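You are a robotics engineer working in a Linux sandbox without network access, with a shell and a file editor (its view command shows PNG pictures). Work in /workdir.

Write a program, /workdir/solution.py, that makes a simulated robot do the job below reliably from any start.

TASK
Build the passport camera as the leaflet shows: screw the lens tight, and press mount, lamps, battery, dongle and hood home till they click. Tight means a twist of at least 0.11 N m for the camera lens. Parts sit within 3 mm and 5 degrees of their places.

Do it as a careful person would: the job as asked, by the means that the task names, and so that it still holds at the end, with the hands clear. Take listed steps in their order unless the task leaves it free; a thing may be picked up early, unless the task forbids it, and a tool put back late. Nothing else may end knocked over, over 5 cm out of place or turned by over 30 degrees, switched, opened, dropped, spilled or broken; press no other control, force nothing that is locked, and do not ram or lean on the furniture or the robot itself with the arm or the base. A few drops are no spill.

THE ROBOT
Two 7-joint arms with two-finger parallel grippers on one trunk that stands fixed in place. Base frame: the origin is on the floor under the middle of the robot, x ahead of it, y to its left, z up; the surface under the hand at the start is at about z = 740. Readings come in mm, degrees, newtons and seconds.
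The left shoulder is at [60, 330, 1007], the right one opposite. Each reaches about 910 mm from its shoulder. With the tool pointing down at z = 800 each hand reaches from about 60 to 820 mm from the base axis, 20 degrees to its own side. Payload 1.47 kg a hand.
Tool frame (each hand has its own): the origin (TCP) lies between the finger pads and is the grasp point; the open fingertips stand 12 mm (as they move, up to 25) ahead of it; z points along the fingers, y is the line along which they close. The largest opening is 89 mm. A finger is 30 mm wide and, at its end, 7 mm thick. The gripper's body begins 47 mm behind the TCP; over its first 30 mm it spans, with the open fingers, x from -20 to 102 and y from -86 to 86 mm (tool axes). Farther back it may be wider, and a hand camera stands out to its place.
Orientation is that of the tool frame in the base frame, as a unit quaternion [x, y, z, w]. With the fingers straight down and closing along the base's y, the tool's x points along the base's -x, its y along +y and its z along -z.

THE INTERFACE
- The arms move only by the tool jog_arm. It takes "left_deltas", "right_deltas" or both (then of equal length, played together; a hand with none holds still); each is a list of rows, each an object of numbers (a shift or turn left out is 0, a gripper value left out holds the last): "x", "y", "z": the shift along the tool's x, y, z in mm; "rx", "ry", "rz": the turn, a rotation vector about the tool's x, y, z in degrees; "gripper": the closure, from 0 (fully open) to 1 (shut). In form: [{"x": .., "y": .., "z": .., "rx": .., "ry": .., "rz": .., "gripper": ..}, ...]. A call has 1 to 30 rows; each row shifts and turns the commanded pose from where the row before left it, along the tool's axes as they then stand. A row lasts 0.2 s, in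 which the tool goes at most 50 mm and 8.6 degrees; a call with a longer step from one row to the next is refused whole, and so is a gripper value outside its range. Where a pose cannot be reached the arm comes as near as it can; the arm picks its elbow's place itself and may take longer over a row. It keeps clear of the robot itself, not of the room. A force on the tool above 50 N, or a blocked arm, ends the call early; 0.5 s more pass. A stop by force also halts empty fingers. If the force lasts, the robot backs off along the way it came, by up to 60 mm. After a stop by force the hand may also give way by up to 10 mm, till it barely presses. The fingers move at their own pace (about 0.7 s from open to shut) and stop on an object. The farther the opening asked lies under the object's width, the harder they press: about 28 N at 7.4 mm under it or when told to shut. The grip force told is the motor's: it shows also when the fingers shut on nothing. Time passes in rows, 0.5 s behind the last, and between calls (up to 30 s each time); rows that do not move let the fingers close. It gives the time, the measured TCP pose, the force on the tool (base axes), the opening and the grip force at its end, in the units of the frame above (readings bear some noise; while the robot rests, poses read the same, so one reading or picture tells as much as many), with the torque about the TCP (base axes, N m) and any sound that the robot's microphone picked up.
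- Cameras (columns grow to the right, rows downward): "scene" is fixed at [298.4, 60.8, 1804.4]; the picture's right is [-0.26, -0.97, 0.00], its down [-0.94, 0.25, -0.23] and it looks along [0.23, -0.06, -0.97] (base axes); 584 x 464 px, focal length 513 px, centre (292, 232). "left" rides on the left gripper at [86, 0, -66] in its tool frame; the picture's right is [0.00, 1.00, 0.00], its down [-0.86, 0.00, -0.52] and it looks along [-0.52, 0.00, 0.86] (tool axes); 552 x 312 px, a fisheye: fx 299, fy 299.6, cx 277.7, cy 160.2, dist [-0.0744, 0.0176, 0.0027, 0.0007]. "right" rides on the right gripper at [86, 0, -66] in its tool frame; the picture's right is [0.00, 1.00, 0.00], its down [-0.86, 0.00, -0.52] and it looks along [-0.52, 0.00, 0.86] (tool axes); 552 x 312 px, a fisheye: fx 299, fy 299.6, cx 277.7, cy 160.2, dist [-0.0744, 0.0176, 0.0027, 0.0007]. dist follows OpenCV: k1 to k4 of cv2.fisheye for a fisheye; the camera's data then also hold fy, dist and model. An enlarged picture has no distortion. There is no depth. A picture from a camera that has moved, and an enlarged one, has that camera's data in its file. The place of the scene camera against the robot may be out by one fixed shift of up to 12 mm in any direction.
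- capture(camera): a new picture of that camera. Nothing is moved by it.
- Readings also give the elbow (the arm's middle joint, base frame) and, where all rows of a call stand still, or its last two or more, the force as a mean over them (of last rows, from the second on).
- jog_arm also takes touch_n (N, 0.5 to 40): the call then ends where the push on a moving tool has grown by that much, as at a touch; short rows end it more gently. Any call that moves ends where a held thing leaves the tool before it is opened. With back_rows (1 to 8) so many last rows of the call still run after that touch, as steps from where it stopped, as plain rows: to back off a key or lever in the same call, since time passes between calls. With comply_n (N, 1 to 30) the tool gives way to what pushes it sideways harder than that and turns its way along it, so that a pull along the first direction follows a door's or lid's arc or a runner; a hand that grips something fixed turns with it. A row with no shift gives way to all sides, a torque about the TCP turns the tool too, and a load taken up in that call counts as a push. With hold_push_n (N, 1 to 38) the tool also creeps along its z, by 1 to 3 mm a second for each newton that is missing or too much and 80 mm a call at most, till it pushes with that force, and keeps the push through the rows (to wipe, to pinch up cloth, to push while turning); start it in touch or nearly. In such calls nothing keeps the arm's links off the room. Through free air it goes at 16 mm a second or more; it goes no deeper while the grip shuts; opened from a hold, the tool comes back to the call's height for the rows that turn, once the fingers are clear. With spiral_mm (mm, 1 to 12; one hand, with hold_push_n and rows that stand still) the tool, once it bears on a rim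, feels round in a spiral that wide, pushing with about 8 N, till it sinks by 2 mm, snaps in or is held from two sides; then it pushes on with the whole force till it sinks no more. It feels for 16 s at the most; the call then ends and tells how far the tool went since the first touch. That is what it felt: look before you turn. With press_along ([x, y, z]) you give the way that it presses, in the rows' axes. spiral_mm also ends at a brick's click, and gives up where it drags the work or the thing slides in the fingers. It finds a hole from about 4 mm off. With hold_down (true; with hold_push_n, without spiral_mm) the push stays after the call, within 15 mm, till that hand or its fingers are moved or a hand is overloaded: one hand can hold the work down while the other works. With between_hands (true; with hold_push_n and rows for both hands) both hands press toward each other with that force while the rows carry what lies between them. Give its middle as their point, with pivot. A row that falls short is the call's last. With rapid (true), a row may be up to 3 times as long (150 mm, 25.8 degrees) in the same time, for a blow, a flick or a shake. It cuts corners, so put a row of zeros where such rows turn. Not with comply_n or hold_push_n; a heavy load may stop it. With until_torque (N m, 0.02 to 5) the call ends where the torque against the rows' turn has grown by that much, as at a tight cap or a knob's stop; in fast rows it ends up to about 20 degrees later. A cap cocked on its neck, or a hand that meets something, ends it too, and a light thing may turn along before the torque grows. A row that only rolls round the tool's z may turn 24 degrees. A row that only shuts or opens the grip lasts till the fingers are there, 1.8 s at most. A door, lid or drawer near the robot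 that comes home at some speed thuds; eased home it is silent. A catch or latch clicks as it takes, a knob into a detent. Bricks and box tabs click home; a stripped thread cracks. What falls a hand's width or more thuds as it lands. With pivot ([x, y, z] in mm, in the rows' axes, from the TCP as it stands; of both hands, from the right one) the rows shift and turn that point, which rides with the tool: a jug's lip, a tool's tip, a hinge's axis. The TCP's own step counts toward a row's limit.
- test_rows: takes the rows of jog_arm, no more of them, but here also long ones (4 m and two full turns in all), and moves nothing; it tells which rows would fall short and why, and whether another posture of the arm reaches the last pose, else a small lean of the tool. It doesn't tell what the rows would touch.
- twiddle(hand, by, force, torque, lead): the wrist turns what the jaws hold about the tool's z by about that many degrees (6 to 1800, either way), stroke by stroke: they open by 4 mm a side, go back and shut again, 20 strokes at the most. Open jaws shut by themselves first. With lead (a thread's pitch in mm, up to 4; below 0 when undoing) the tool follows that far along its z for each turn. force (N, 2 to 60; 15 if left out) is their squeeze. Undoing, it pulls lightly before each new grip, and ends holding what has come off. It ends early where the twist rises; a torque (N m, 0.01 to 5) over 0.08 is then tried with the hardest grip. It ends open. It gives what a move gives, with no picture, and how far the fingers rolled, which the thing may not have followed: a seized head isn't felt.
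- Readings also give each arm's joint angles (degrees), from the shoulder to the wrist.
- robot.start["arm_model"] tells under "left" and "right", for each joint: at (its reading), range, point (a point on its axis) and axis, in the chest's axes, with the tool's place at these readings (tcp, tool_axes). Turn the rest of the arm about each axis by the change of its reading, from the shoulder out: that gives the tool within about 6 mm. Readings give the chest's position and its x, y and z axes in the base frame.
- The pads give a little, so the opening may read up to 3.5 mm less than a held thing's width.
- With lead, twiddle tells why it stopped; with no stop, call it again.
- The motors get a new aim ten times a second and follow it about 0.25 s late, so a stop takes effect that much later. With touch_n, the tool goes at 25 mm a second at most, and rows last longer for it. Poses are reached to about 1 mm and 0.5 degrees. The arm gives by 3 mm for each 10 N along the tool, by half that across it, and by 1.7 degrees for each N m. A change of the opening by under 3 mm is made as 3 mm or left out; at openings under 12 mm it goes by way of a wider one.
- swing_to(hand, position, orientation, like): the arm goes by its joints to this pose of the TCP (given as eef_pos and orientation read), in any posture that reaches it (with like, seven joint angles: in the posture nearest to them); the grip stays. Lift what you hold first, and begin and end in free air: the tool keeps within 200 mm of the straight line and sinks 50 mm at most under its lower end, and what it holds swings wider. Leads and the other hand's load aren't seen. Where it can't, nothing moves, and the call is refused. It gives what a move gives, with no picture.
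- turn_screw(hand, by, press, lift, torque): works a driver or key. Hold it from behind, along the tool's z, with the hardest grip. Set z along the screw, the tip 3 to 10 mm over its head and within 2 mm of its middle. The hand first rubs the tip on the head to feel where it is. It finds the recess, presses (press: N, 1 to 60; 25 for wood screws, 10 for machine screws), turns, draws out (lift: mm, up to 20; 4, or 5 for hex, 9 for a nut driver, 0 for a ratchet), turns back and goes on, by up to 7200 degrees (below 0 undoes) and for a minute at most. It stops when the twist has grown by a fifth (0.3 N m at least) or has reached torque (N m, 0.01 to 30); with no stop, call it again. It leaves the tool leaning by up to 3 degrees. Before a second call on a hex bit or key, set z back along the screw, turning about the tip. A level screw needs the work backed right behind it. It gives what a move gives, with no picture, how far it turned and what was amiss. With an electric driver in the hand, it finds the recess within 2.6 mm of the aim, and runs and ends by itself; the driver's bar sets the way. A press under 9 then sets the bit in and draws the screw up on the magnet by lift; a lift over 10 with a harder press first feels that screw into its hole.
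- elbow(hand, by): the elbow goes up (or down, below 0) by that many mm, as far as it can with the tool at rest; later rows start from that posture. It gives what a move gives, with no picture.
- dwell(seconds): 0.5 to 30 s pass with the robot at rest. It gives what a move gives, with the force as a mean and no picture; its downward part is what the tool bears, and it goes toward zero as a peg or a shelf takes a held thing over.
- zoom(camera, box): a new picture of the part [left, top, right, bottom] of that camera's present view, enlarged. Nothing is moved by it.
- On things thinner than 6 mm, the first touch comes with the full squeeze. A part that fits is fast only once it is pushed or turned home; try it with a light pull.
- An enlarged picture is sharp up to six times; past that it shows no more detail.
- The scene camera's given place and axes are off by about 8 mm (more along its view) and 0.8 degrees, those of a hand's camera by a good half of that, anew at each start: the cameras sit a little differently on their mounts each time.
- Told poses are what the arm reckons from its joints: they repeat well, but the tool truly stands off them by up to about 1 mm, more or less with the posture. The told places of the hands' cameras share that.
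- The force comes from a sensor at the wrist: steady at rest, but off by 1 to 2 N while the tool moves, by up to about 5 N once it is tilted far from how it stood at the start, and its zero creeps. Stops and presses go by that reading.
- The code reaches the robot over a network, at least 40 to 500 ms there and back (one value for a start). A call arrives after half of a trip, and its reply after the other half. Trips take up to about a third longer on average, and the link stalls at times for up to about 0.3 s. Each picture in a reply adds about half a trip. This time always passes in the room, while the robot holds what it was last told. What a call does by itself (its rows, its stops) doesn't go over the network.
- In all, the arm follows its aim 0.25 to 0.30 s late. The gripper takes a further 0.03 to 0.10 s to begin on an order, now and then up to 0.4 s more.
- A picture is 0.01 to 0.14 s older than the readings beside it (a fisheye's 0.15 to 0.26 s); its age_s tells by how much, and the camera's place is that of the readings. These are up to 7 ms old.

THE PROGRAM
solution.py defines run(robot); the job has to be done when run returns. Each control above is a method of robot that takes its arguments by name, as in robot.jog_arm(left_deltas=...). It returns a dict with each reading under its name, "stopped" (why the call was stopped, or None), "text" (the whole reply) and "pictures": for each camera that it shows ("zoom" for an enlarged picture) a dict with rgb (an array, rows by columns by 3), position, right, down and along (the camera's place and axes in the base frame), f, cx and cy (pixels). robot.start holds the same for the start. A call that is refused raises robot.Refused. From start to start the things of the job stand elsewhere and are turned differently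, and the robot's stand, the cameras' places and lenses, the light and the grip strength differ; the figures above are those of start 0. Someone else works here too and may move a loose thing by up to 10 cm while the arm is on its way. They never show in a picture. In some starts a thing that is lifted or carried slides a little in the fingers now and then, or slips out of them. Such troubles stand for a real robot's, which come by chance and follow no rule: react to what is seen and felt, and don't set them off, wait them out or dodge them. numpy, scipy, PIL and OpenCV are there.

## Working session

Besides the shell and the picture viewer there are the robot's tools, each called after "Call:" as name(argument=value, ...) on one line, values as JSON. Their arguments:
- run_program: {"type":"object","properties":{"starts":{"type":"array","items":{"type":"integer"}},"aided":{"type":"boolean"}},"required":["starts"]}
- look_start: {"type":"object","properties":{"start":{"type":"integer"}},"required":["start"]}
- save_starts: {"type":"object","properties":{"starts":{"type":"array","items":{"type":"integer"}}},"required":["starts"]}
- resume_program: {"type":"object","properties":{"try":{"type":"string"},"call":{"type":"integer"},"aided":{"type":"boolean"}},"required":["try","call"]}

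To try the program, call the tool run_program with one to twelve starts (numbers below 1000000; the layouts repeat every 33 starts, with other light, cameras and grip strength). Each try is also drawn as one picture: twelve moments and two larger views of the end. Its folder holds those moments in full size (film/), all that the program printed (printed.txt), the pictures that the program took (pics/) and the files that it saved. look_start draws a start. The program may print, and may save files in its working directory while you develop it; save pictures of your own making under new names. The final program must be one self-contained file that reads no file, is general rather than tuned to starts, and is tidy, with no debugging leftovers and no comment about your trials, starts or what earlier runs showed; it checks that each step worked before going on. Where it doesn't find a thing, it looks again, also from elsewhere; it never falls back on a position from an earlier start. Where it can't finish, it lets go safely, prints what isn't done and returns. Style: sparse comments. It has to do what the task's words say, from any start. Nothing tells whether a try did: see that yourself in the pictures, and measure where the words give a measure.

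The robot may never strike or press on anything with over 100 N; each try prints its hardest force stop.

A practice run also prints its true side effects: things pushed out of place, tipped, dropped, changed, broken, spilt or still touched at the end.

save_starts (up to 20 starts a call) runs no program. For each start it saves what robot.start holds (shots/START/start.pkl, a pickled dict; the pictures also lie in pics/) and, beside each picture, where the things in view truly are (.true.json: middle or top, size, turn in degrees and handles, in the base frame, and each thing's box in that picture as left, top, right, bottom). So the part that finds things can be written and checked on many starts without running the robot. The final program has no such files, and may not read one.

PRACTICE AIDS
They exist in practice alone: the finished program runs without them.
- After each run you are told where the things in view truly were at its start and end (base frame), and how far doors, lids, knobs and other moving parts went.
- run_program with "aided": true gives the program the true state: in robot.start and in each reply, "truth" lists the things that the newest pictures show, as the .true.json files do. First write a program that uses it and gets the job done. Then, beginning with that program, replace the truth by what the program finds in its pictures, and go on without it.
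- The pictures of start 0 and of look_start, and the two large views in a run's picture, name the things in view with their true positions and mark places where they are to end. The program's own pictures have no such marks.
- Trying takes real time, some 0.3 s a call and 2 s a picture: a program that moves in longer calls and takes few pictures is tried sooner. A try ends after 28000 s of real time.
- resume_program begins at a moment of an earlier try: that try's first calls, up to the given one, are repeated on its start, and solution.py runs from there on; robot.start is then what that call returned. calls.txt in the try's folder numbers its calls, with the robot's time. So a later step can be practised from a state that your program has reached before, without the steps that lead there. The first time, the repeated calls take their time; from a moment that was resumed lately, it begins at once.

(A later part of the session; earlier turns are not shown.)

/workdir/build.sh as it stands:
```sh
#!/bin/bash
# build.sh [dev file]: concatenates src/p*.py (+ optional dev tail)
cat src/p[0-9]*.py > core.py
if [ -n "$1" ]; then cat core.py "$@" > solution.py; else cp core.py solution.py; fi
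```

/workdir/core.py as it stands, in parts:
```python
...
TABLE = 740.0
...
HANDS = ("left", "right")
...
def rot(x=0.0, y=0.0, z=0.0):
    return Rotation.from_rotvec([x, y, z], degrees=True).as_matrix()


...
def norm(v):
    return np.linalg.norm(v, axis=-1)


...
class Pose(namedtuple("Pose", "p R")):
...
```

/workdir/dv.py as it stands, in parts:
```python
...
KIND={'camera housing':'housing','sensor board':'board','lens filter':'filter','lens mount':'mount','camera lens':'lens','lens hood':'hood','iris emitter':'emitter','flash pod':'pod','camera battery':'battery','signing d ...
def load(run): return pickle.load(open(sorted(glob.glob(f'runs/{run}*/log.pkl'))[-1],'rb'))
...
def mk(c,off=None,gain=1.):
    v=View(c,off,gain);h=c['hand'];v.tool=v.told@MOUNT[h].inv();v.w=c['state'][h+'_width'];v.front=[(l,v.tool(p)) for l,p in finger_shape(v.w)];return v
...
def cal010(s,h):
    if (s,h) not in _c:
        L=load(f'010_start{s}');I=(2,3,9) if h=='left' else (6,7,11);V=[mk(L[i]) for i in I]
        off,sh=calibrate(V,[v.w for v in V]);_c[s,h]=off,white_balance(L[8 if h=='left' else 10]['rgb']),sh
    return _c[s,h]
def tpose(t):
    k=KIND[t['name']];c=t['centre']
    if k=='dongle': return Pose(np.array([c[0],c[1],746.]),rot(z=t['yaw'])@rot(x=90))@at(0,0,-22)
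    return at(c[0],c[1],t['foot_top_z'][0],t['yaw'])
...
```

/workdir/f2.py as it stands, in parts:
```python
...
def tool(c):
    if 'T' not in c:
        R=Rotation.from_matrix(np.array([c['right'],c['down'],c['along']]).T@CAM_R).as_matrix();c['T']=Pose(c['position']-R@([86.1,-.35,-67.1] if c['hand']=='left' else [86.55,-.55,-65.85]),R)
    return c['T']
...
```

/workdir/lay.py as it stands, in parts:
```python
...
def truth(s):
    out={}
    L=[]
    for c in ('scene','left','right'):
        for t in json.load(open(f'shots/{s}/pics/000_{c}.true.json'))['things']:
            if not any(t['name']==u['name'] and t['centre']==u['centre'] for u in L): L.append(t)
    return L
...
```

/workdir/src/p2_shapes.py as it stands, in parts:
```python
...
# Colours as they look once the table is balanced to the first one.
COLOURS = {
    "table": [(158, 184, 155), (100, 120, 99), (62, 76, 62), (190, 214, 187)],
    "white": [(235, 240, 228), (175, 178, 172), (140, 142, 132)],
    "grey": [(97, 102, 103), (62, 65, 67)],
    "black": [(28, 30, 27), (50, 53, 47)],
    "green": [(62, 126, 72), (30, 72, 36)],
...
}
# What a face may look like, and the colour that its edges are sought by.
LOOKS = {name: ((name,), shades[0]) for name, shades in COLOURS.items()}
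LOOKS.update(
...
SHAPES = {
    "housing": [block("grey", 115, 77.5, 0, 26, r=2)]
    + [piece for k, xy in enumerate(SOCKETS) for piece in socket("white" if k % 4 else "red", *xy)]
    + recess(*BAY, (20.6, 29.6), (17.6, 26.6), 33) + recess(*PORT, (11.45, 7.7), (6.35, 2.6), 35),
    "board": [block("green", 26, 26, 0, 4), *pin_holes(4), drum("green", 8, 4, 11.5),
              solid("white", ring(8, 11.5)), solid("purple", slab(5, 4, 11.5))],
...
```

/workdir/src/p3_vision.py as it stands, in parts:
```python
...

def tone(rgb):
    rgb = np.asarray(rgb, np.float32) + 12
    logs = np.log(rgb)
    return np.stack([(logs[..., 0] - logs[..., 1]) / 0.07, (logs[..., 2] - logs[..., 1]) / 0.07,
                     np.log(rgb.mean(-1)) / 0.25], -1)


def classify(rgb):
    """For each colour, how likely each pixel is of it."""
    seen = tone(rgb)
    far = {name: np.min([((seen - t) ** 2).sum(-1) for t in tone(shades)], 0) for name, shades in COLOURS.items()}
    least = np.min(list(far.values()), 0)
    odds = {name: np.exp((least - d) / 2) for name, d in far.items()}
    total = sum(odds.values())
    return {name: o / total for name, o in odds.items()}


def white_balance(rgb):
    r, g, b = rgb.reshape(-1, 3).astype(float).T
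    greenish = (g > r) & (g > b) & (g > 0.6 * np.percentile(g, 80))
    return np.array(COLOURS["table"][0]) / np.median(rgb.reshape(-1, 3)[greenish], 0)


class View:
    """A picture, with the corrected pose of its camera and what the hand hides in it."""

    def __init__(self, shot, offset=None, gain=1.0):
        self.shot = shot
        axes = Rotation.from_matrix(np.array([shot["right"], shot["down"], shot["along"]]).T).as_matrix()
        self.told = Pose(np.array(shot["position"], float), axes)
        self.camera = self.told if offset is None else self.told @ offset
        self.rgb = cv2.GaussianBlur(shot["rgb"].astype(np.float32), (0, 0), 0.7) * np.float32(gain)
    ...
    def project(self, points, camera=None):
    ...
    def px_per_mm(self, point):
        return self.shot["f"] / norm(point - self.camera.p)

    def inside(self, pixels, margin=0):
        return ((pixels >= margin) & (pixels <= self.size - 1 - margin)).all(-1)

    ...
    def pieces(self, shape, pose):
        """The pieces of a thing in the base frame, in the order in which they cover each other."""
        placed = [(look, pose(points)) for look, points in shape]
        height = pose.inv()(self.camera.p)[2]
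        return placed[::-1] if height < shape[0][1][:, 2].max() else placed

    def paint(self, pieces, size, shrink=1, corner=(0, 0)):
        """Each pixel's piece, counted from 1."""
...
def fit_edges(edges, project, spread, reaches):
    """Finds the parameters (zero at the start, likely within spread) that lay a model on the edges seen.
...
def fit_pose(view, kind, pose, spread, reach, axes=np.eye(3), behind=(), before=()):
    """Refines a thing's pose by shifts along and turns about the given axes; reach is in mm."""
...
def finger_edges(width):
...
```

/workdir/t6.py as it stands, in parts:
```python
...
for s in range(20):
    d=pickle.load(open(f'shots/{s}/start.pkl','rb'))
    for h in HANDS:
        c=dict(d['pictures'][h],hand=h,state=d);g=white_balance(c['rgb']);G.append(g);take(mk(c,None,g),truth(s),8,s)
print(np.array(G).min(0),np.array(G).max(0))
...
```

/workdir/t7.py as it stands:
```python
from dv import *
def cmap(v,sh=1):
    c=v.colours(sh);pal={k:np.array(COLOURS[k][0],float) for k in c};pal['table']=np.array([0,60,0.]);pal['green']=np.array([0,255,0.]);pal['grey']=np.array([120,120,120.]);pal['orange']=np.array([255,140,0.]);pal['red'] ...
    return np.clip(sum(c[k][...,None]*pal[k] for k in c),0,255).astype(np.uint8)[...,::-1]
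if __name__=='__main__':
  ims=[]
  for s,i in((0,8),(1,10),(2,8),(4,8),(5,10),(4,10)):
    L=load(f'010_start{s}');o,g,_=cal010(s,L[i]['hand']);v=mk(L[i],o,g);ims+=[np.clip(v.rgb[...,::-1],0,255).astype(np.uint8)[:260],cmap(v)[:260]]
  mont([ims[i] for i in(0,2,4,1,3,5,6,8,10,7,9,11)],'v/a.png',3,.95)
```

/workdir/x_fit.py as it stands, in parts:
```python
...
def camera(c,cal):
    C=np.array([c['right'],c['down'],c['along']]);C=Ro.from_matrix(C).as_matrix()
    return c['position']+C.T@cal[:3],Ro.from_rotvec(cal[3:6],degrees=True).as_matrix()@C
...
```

View /workdir/v/a.png

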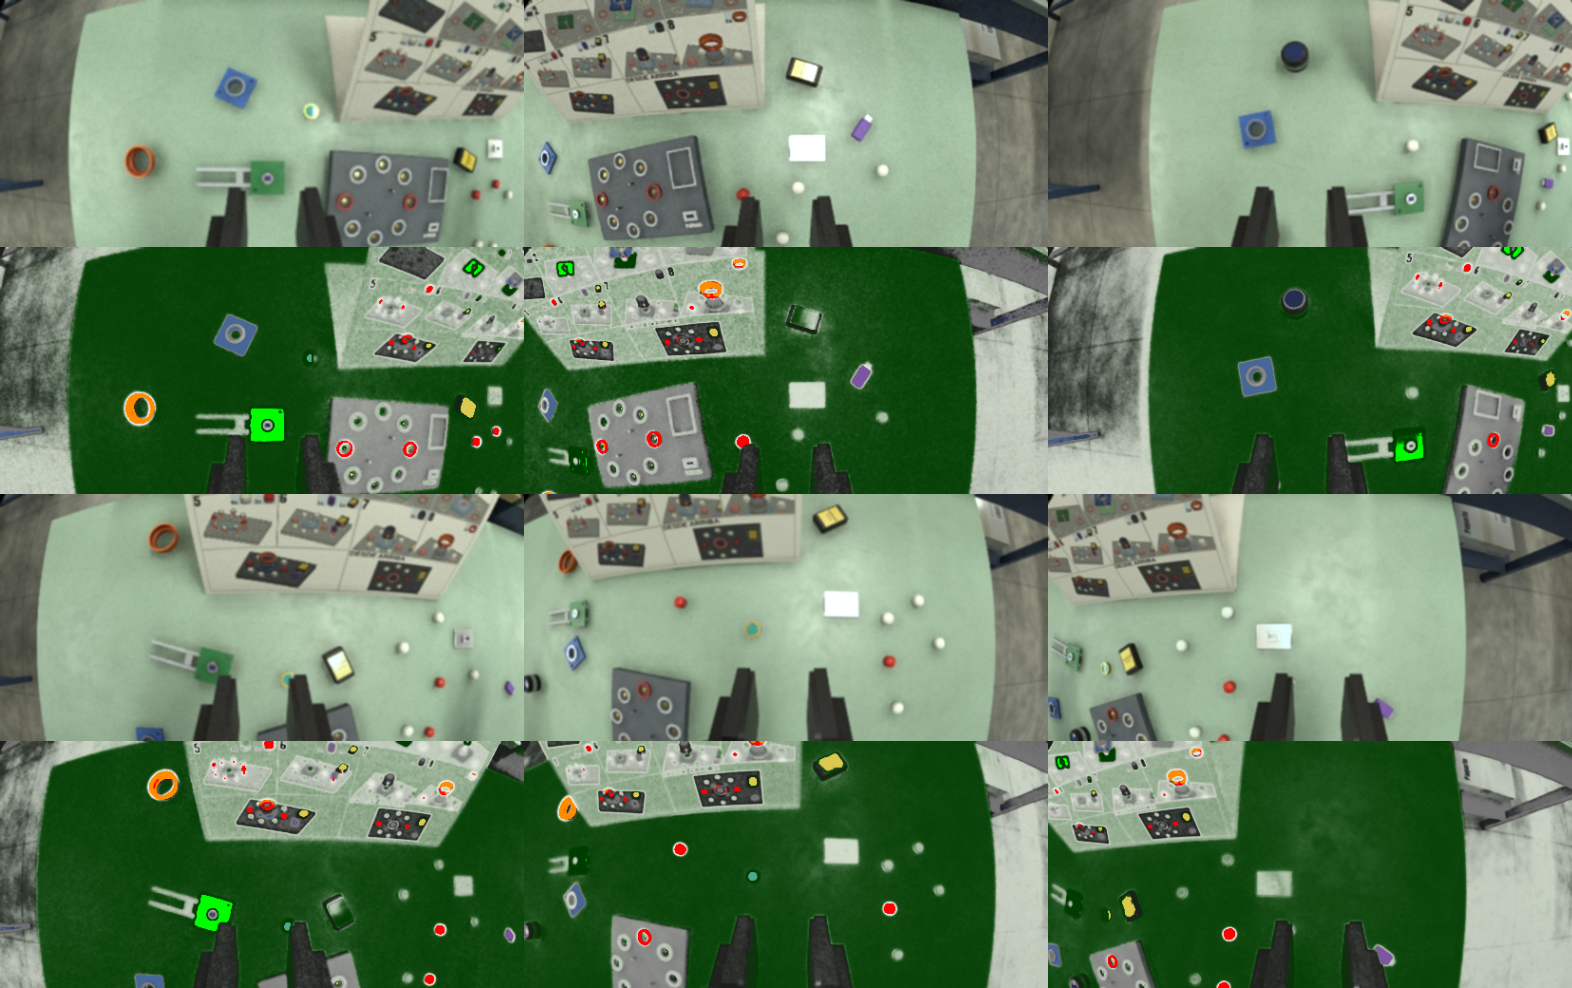

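```bash
cd /workdir && python - <<'E'
s=open('src/p3_vision.py').read()
a=s.index('def tone(');b=s.index('class View')
s=s[:a]+'''def tone(rgb):
    rgb = np.asarray(rgb, np.float32) + 12
    logs = np.log(rgb)
    return np.stack([logs[..., 0] - logs[..., 1], logs[..., 2] - logs[..., 1], np.log(rgb.mean(-1))], -1)


def classify(rgb):
    """For each colour, how likely each pixel is of it."""
    seen = tone(rgb)
    odds = {}
    for name, shades in COLOURS.items():
        widths = [np.float32([s[3], 1.5 * s[3], 30]) / 100 for s in shades]
        odds[name] = sum((1 + (((seen - tone(s[:3])) / w) ** 2).sum(-1) / 9) ** -6 / w[0] ** 2
                         for s, w in zip(shades, widths))
    total = sum(odds.values())
    return {name: o / total for name, o in odds.items()}


def white_balance(views):
    grid = np.mgrid[350:720:8, -520:520:8, TABLE:TABLE + 1].reshape(3, -1).T
    seen = []
    for view in views:
        u = view.project(grid)
        column, row = np.rint(u[view.inside(u, 30)]).astype(int).T
        seen.append(view.rgb[row, column][view.paint(view.front, tuple(view.size))[row, column] == 0])
    return np.array(COLOURS["table"][0][:3]) / np.median(np.vstack(seen), 0)


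'''+s[b:]
open('src/p3_vision.py','w').write(s)
s=open('src/p2_shapes.py').read()
a=s.index('COLOURS = {');b=s.index('# What a face')
import re
s=s[:a]+re.sub(r'\((\d+, \d+, \d+)\)',r'(\1, 8)',s[a:b]).replace('155, 8)','155, 2)')+s[b:]
s=s.replace('((name,), shades[0])','((name,), shades[0][:3])')
open('src/p2_shapes.py','w').write(s)
s=open('dv.py').read()
s=s.replace("white_balance(L[8 if h=='left' else 10]['rgb'])","white_balance([mk(L[i],off) for i in((0,8) if h=='left' else (4,10))])")
open('dv.py','w').write(s)
E
./build.sh; cat > col.py <<'E'
from dv import *
from collections import defaultdict
D=defaultdict(list);rng=np.random.default_rng(0)
def take(v,T,reach,wt=1,table=True):
    """T: list of (kind,pose)"""
    occ=cv2.dilate(v.paint(v.front,tuple(v.size)),np.ones((5,5)))>0;allm=occ.copy();items=[]
    for k,p in T:
        if (p.p-v.camera.p)@v.camera.R[:,2]<30 or not v.inside(v.project(p.p),-300 if k=='housing' else -60):continue
        q,sh=fit_pose(v,k,p,[1.5,1.5,0,0,0,.5],reach,before=v.front) if reach else (p,1)
        pcs=v.pieces(SHAPES[k],q);cv=v.paint(pcs,tuple(v.size));items.append((k,q,sh,pcs,cv))
    for k,q,sh,pcs,cv in items:
        allm|=cv2.dilate(cv,np.ones((5,5)))>0
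        if sh<.3 or v.px_per_mm(q.p)<.55:continue
        oth=occ.copy()
        for o in items:
            if o[4] is not cv and o[0]!='housing': oth|=o[4]>0
        looks=np.array(['']+[l for l,_ in pcs])[cv]
        for l in set(l for l,_ in pcs):
            m=cv2.erode(np.uint8((looks==l)&~oth),np.ones((3,3)) if v.px_per_mm(q.p)<2 else np.ones((7,7)))>0
            if m.sum()>3: px=v.rgb[m];D[l,k].append(px[rng.integers(0,len(px),60*wt)])
    if not table:return
    P=np.c_[rng.uniform(330,720,3000),rng.uniform(-480,480,3000),np.full(3000,740.)]
    P=np.r_[P,np.array([np.r_[p.p[:2]+rng.normal(0,18,2),740] for k,p in T for _ in range(60) if p.p[0]<700])]
    P=P[(P-v.camera.p)@v.camera.R[:,2]>30]
    for k,p in T:
        if k=='board':P=P[norm(P-p.p)>130]
    u=v.project(P);u=np.rint(u[v.inside(u)]).astype(int);u=u[~allm[u[:,1],u[:,0]]]
    if len(u)>9:D['table',''].append(v.rgb[u[:,1],u[:,0]][rng.integers(0,len(u),300*wt)])
def tl(s): return [(KIND[t['name']],tpose(t)) for t in truth(s)]
CL={'glass':'navy','label':'yellow'}
def train(K):
    from scipy.optimize import minimize
    X=[];Y=[];W=[];names=list(COLOURS)
    for (l,k),v in D.items():
        c=CL.get(l,l)
        if c not in names or (l,k) in(('purple','board'),('white','board'),('white','mount')):continue
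        x=np.vstack(v);x=x[rng.integers(0,len(x),12000 if c=='table' else 1500)];X.append(x);Y+= [names.index(c)]*len(x);W+=[{('white','housing'):.3,('red','housing'):.3,('white','pod'):2}.get((l,k),1)]*len(x)
    X=np.vstack(X);F=tone(X).astype(float);Y=np.array(Y);W=np.array(W);P=[];C=[]
    for i,n in enumerate(names):
        f=np.float32(F[Y==i]*[1,1,.4]);_,lab,_=cv2.kmeans(f,K.get(n,2),None,(3,50,.01),5,cv2.KMEANS_PP_CENTERS)
        for j in range(K.get(n,2)): g=F[Y==i][lab[:,0]==j];P.append([*np.median(g,0),np.log(max(.02,1.5*np.median(abs(g[:,0]-np.median(g[:,0])))))]);C.append(i)
    P0=np.array(P);C=np.array(C);M=(C[None]==Y[:,None])
    def f(p):
        p=p.reshape(-1,4);s=np.exp(p[:,3]);w=np.c_[s,1.5*s,.3+0*s];z=(F[:,None]-p[:,:3])/w;q=1+(z**2).sum(-1)/9
        o=q**-6/s**2;a=(o*M).sum(1);t=o.sum(1);pr=a/t;L=-(W*np.log(pr+.02)).sum()-.02*(W*np.log(a+1e-3)).sum()
        G=-(W*pr/(pr+.02))[:,None]*(o*M/a[:,None]-o/t[:,None])-.02*W[:,None]*o*M/(a+1e-3)[:,None]
        k=G*12/9/q;g=np.c_[(k[...,None]*z/w).sum(0),(k*(z[...,:2]**2).sum(-1)-2*G).sum(0)]
        R=np.array([400,400,60,10]);return L+(R*(p-P0)**2).sum(),(g+2*R*(p-P0)).ravel()
    p=minimize(f,P0.ravel(),jac=True,method='L-BFGS-B',options=dict(maxiter=150)).x.reshape(-1,4)
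    e=np.exp(np.c_[p[:,0],0*p[:,0],p[:,1]]);rgb=e/e.mean(1,keepdims=True)*np.exp(p[:,2:3])-12
    out={n:sorted([(*(int(max(0,round(a))) for a in rgb[j]),round(float(100*np.exp(p[j,3])),1)) for j in np.where(C==i)[0]],key=lambda t:-sum(t[:3])) for i,n in enumerate(names)}
    COLOURS.update(out)
    for (l,k),v in sorted(D.items()):
        c=classify(np.vstack(v));print(l,k,len(v),' '.join(f'{n}:{x.mean():.2f}' for n,x in c.items() if x.mean()>.04),end=' | ')
    txt='COLOURS = {\n'+''.join(f'    "{n}": {v},\n' for n,v in out.items())+'}\n';print();print(txt)
    s=open('src/p2_shapes.py').read();a=s.index('COLOURS = {');b=s.index('# What a face');open('src/p2_shapes.py','w').write(s[:a]+txt+s[b:])
def base():
  for s in range(6):
    L=load(f'010_start{s}')
    for i in (0,4,8,10): o,g,_=cal010(s,L[i]['hand']);take(mk(L[i],o,g),tl(s),2,2)
  for c in load('005'): o,g,_=cal010(0,c['hand']);take(mk(c,o,g),tl(0),2)
if __name__=='__main__':
    base()
    for s in range(20):
      d=pickle.load(open(f'shots/{s}/start.pkl','rb'))
      for h in HANDS:
        c=dict(d['pictures'][h],hand=h,state=d);v=mk(c)
        import core
        def offset(x): return Pose(x[:3],rot(*x[3:]))
        x,sh=fit_edges(lambda x:[(v,*finger_edges(88.8))],lambda x,v,p:v.project(v.tool(p),v.told@offset(x)),np.array([4,4,4,.2,.2,.2]),[16,12,8,5,3,2]);o=offset(x)
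        try:g=white_balance([mk(c,o)])
        except Exception: continue
        if sh>.5 and g.max()<1.5 and g.max()/g.min()<1.3: take(mk(c,o,g),tl(s),3,table=False)
    train(dict(table=3,white=3,yellow=3,navy=2,teal=1))
E
sed -i 's/return np.array(COLOURS\["table"\]\[0\]\[:3\]) \//return np.array(TABLE_GREEN) \//' src/p3_vision.py
sed -i 's/^# Colours as they look once.*/# Red, green, blue and spread of hue of each colour, once the table is balanced to TABLE_GREEN.\nTABLE_GREEN = (158, 184, 155)/' src/p2_shapes.py
./build.sh; time python col.py 2>&1 | grep -v Warn
```

```text
black battery 33 black:0.88 yellow:0.04 | black lens 21 table:0.07 grey:0.08 black:0.83 | blue mount 21 blue:0.97 | glass lens 21 navy:0.95 | green board 33 green:0.90 teal:0.09 | grey housing 54 grey:0.88 black:0.07 | hole board 28 green:0.90 teal:0.06 | hole mount 17 blue:0.96 | label battery 32 yellow:0.95 | mirror emitter 1 table:0.94 black:0.05 | mirror hood 2 white:0.17 black:0.13 orange:0.54 red:0.12 | mirror housing 17 red:0.97 | mirror lens 11 table:0.80 black:0.17 | mirror pod 12 table:0.81 black:0.10 | orange hood 2 orange:1.00 | purple board 32 grey:0.06 black:0.06 navy:0.55 purple:0.28 | purple dongle 2 purple:1.00 | red emitter 2 red:1.00 | red housing 25 red:1.00 | steel dongle 2 table:0.08 white:0.77 grey:0.08 | table  48 table:0.97 | teal filter 27 green:0.09 teal:0.82 yellow:0.05 | wall housing 54 white:0.08 grey:0.48 black:0.25 yellow:0.14 red:0.05 | wall mount 20 table:0.07 grey:0.19 black:0.17 blue:0.43 navy:0.13 | white board 6 white:0.77 grey:0.16 yellow:0.05 | white housing 50 white:0.79 grey:0.20 | white mount 7 white:0.21 grey:0.13 navy:0.64 | white pod 14 white:0.98 | yellow filter 27 yellow:0.92 | 
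COLOURS = {
    "table": [(180, 207, 177, 0.9), (170, 199, 167, 0.5), (148, 175, 145, 0.7)],
    "white": [(253, 267, 257, 0.6), (241, 248, 224, 0.8), (203, 212, 186, 1.1)],
    "grey": [(100, 107, 105, 1.1), (62, 73, 67, 1.5)],
    "black": [(43, 45, 41, 4.7), (40, 47, 40, 1.8)],
    "green": [(113, 171, 108, 5.6), (61, 122, 70, 3.8)],
    "blue": [(95, 122, 137, 3.5), (71, 105, 155, 5.0)],
    "navy": [(131, 142, 162, 2.9), (42, 51, 82, 2.9)],
    "teal": [(126, 208, 176, 11.9)],
    "yellow": [(259, 273, 210, 5.0), (196, 182, 65, 3.7), (161, 162, 79, 4.4)],
    "orange": [(223, 120, 57, 4.8), (153, 76, 26, 2.3)],
    "red": [(153, 97, 93, 6.0), (173, 48, 36, 11.3)],
    "purple": [(123, 93, 164, 3.2), (52, 41, 76, 2.9)],
}

real	0m19.320s
user	0m27.463s
sys	0m1.331s
```

```bash
cd /workdir && python - <<'E'
s=open('col.py').read()
s=s.replace("X=np.vstack(X);F=","X=np.vstack(X);X=X*np.exp(rng.normal(0,.012,X.shape)+rng.normal(-.05,.14,(len(X),1)));F=")
s=s.replace("if sh<.3 or v.px_per_mm(q.p)<.55","if (sh<.3 and (not table or v.px_per_mm(q.p)>1.5)) or v.px_per_mm(q.p)<.55")
s=s.replace("        pcs=v.pieces(SHAPES[k],q)","        if norm(q.p-p.p)>2.5 and table:q=p\n        pcs=v.pieces(SHAPES[k],q)")
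s=s.replace("('white','mount')):continue","('white','mount'),('red','housing')):continue").replace("teal=1)","teal=1,purple=3,orange=2)").replace("navy=2","navy=1")
s=s.replace("m=cv2.erode(np.uint8((looks==l)&~oth),np.ones((3,3)) if v.px_per_mm(q.p)<2 else np.ones((7,7)))>0","m=cv2.erode(np.uint8((looks==l)&~oth),np.ones((3,3)) if v.px_per_mm(q.p)<2 else np.ones((7,7)))>0\n            if l=='orange':m=(looks==l)&~oth&(v.rgb[...,0]>1.2*v.rgb[...,1])")
open('col.py','w').write(s)
E
python col.py 2>&1 | grep -v Warn; ./build.sh; python t7.py
```

```text
black battery 37 black:0.88 yellow:0.05 | black lens 21 table:0.08 grey:0.08 black:0.81 | blue mount 23 blue:0.97 | glass lens 21 navy:0.92 | green board 34 green:0.90 teal:0.08 | grey housing 54 white:0.05 grey:0.88 black:0.05 | hole board 28 green:0.91 teal:0.06 | hole mount 18 blue:0.94 | label battery 35 white:0.08 yellow:0.91 | mirror emitter 4 table:0.86 black:0.10 | mirror hood 7 table:0.14 white:0.06 black:0.24 orange:0.39 red:0.12 | mirror housing 17 red:0.96 | mirror lens 11 table:0.82 black:0.17 | mirror pod 21 table:0.96 | orange hood 7 orange:0.99 | purple board 32 white:0.05 grey:0.09 navy:0.22 purple:0.59 | purple dongle 12 purple:0.99 | red emitter 23 red:0.97 | red housing 25 red:0.98 | steel dongle 11 white:0.75 grey:0.07 black:0.08 purple:0.04 | table  48 table:0.98 | teal filter 30 green:0.09 teal:0.82 | wall housing 54 white:0.10 grey:0.49 black:0.24 yellow:0.11 red:0.04 | wall mount 21 table:0.14 grey:0.23 black:0.14 blue:0.31 navy:0.14 | white board 6 white:0.94 grey:0.05 | white housing 50 white:0.82 grey:0.17 | white mount 7 white:0.35 grey:0.22 blue:0.14 navy:0.24 | white pod 87 white:0.97 | yellow filter 29 yellow:0.93 | 
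COLOURS = {
    "table": [(170, 194, 168, 1.2), (157, 183, 154, 1.0), (153, 183, 151, 1.2)],
    "white": [(275, 304, 284, 1.8), (240, 253, 244, 1.4), (215, 227, 201, 1.8)],
    "grey": [(98, 105, 104, 1.3), (67, 78, 72, 1.4)],
    "black": [(38, 45, 38, 2.5), (39, 41, 36, 5.2)],
    "green": [(86, 132, 82, 5.7), (58, 118, 68, 4.2)],
    "blue": [(85, 112, 137, 4.0), (61, 92, 137, 3.7)],
    "navy": [(54, 61, 87, 5.8)],
    "teal": [(102, 173, 151, 10.3)],
    "yellow": [(197, 213, 158, 2.9), (182, 168, 60, 4.4), (149, 154, 76, 5.3)],
    "orange": [(159, 114, 73, 3.8), (161, 95, 50, 5.8)],
    "red": [(162, 58, 46, 8.7), (119, 70, 65, 7.5)],
    "purple": [(123, 99, 159, 3.2), (108, 97, 127, 4.1), (91, 67, 126, 4.9)],
}
Traceback (most recent call last):
  File "/workdir/t7.py", line 8, in <module>
    L=load(f'010_start{s}');o,g,_=cal010(s,L[i]['hand']);v=mk(L[i],o,g);ims+=[np.clip(v.rgb[...,::-1],0,255).astype(np.uint8)[:260],cmap(v)[:260]]
                                                                                                                                    ~~~~^^^
  File "/workdir/t7.py", line 4, in cmap
    return np.clip(sum(c[k][...,None]*pal[k] for k in c),0,255).astype(np.uint8)[...,::-1]
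                   ~~~^^^^^^^^^^^^^^^^^^^^^^^^^^^^^^^^^^
ValueError: operands could not be broadcast together with shapes (312,552,3) (312,552,4) 
```

View /workdir/v/a.png

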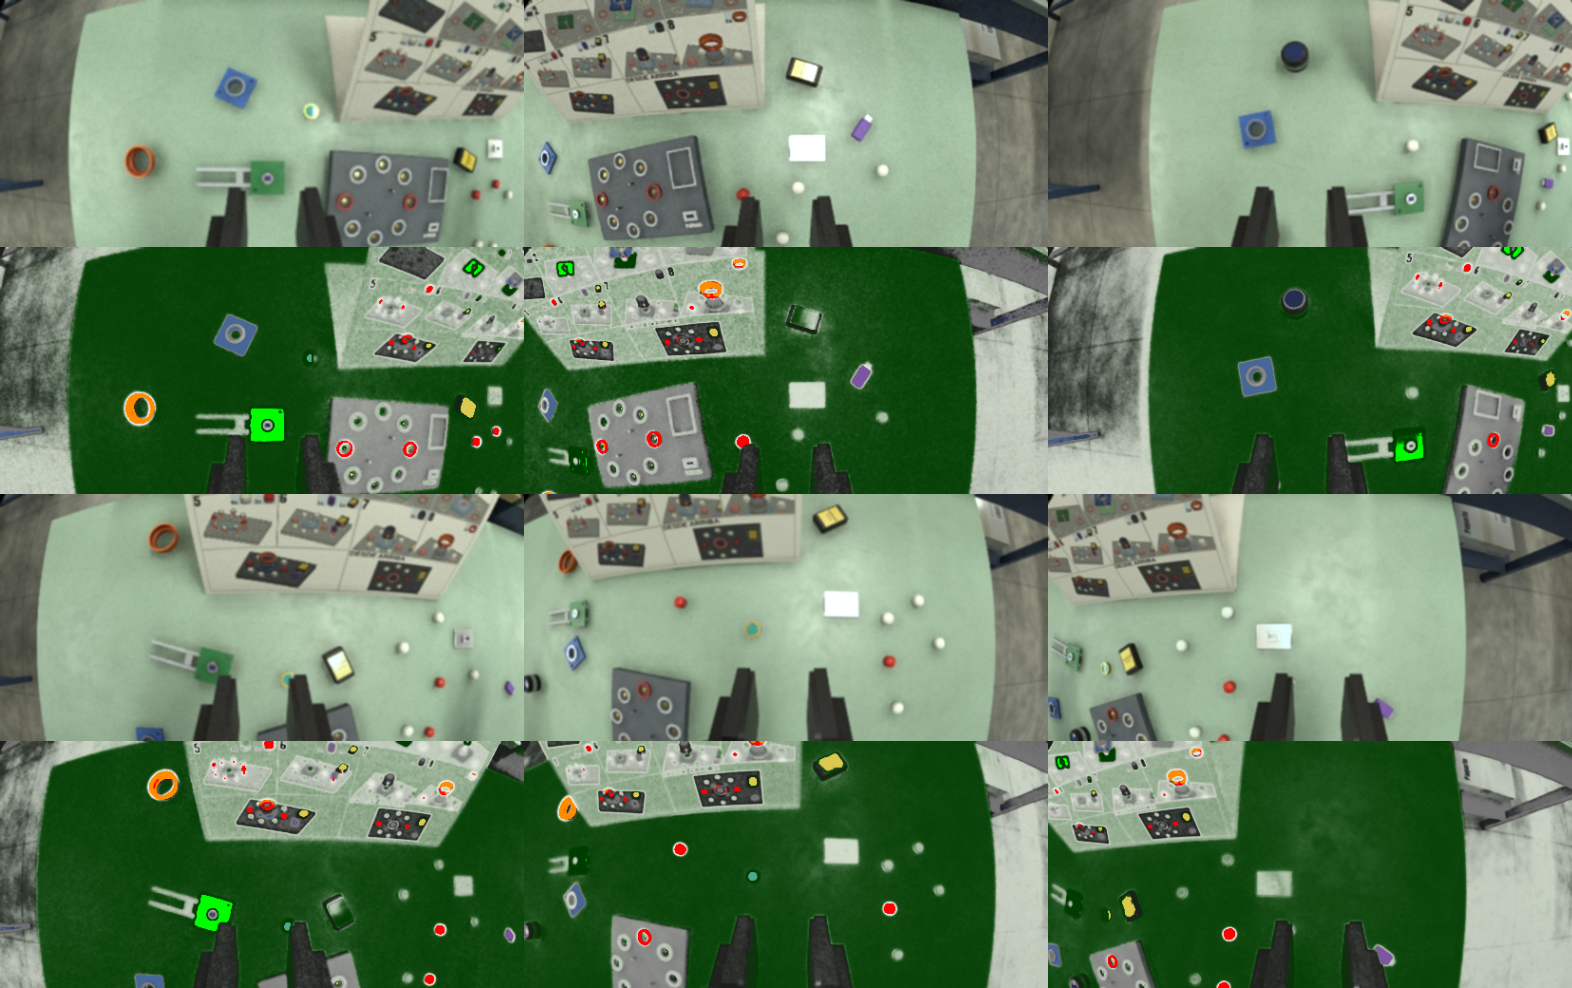

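```bash
cd /workdir && sed -i 's/np.array(COLOURS\[k\]\[0\],float)/np.array(COLOURS[k][0][:3],float)/' t7.py; grep -h -A2 push runs/008*/printed.txt runs/009*/printed.txt | cut -c1-290 | head -50
```

```text
 push 10 None 0.25 None 1.9 l [620.5  50.8 797.8]  F [-0.6, 1.6, 10.7] w 51.9 28.1  
 push 14 None 0.25 None 1.9 l [620.5  50.8 797.6]  F [-3.0, 2.2, 15.0] w 51.9 28.1  
 push 18 None 0.25 None 2.0 l [620.3  51.  796.6]  F [-3.9, 2.9, 19.0] w 51.9 27.6  ['heard: snap']
l [620.2  51.  796.6]  F [0.2, 0.3, -0.3] w 60.0 0.1  
PICK filter
--
 push 8 2 0 None 18.0 l [621.5  51.3 806.1]  F [-3.9, 0.0, 9.7] w 0.0 21.9  ['the left tool went since the first touch: [0.0, 0.2, -0.2]']
l [621.6  50.9 809.8]  F [-1.8, 0.5, 5.6] w 26.7 0.1  
   TRUTH lens filter [766.0, 160.0, 745.0] -25.0 0 [740.0, 750.0]
--
 push 20 2 0 None 3.2 r [559.3  54.6 799.8]  F [0.2, -0.1, 0.7] w 18.9 27.7 stopped in row 5 (right hand): it sank and bears again, or is held fro ['the right tool went since the first touch: [-0.8, -1.2, -5.4]', 'heard: snap']
r [559.3  54.5 799.8]  F [-0.1, -0.2, 0.0] w 27.6 0.0  
PICK lamp
--
 push 20 3 0 None 7.7 r [574.8  11.7 799.3]  F [0.2, 0.3, 1.2] w 18.9 27.7 stopped in row 5 (right hand): it sank and bears again, or is held fro ['the right tool went since the first touch: [-3.9, 0.3, -6.2]', 'heard: snap']
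r [574.8  11.6 799.1]  F [-0.3, 0.2, -0.1] w 27.6 0.2  
PICK lamp
--
 push 20 2 0.25 None 3.2 r [579.6  96.3 798.8]  F [0.8, 0.4, 0.5] w 18.9 27.5 stopped in row 5 (right hand): it sank and bears again, or is held fro ['the right tool went since the first touch: [-1.3, -0.7, -5.2]', 'heard: snap']
r [579.6  96.2 798.7]  F [-0.2, 0.1, -0.1] w 27.6 0.0  
PICK lamp
--
 push 15 None 0 2 3.0 r [616.4  -8.5 800.2]  F [-2.8, -0.7, 15.4] w 18.9 27.5  
 push 28 2 0 None 17.2 r [616.5  -7.9 800. ]  F [-1.2, -2.5, 10.1] w 18.9 28.4  ['the right tool went since the first touch: [-0.1, 0.4, 0.1]']
r [616.3  -7.9 800. ]  F [-0.2, 0.0, -0.1] w 27.6 0.0  
PICK lamp
--
 push 15 None 0.25 None 3.0 r [661.6   4.5 804.9]  F [-1.2, -0.7, 15.9] w 18.9 27.8  
 push 28 2 0 None 17.1 r [661.    4.6 805. ]  F [3.7, -0.3, 9.1] w 18.9 28.2  ['the right tool went since the first touch: [-0.6, 0.1, -0.1]']
r [660.9   4.7 805. ]  F [-0.2, 0.5, 0.1] w 27.6 0.3  
PICK batt
--
 push 25 3 0 None 8.4 r [641.  -69.6 805.1]  F [1.3, 0.2, -1.0] w 33.9 27.7 stopped in row 5 (right hand): it sank and bears again, or is held fro ['the right tool went since the first touch: [-3.5, -0.7, -2.6]']
r [641.2 -69.4 805.4]  F [-0.1, -0.1, 0.3] w 42.0 0.0  
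PICK lens
--
 push 6 None 0.25 None 1.9 l [620.7  50.6 825.7]  F [0.2, 0.1, 5.6] w 42.0 27.8  
8 None [0.02, 0.01, 0.01] [-0.2, 45.2, 36.1, 85.2, -29.0, 59.3, -137.1]
l [619.7  52.1 819.4]  F [0.2, -0.2, -0.2] w 62.1 0.1  ['fingers rolled: 180.0', 'strokes: 2']
--
 push 8 None 0.25 None 2.0 l [620.6  51.9 853. ]  F [-0.3, -0.4, 6.4] w 51.3 27.6  
 push 14 None 0.25 None 1.9 l [620.5  51.8 852.8]  F [-0.6, 0.2, 14.1] w 51.3 26.8  
 push 20 None 0.25 None 1.9 l [619.6  51.5 851.2]  F [-2.6, 0.3, 19.9] w 51.3 27.6  ['heard: snap']
l [619.8  50.2 851.4]  F [0.4, 0.2, -0.1] w 60.3 0.0  
r [644.2 -69.3 817.8] err [ 0.17 -0.28  5.25] F [-0.5, -0.3, 0.9] w 0.0 22.6 stopped in row 8 (right hand): the force on the tool changed by as muc 
 push 14 None 0.3 None 2.0 r [644.1 -69.3 817.3]  F [-2.0, -1.5, 15.1] w 0.0 22.0  
 push 20 None 0.3 None 1.9 r [643.8 -68.9 816.8]  F [-2.1, -0.5, 20.9] w 0.0 22.1  
 push 26 None 0.3 None 1.9 r [643.7 -68.9 815.9]  F [-2.7, -1.4, 28.1] w 0.0 21.6  
 push 32 None 0.3 None 1.9 r [644.1 -68.8 812.7]  F [1.1, 0.4, 31.6] w 0.0 21.5  ['heard: snap']
r [616.   -8.8 812.7] err [0.   0.2  5.15] F [-0.5, -0.3, 1.0] w 0.0 22.1 stopped in row 8 (right hand): the force on the tool changed by as muc 
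```

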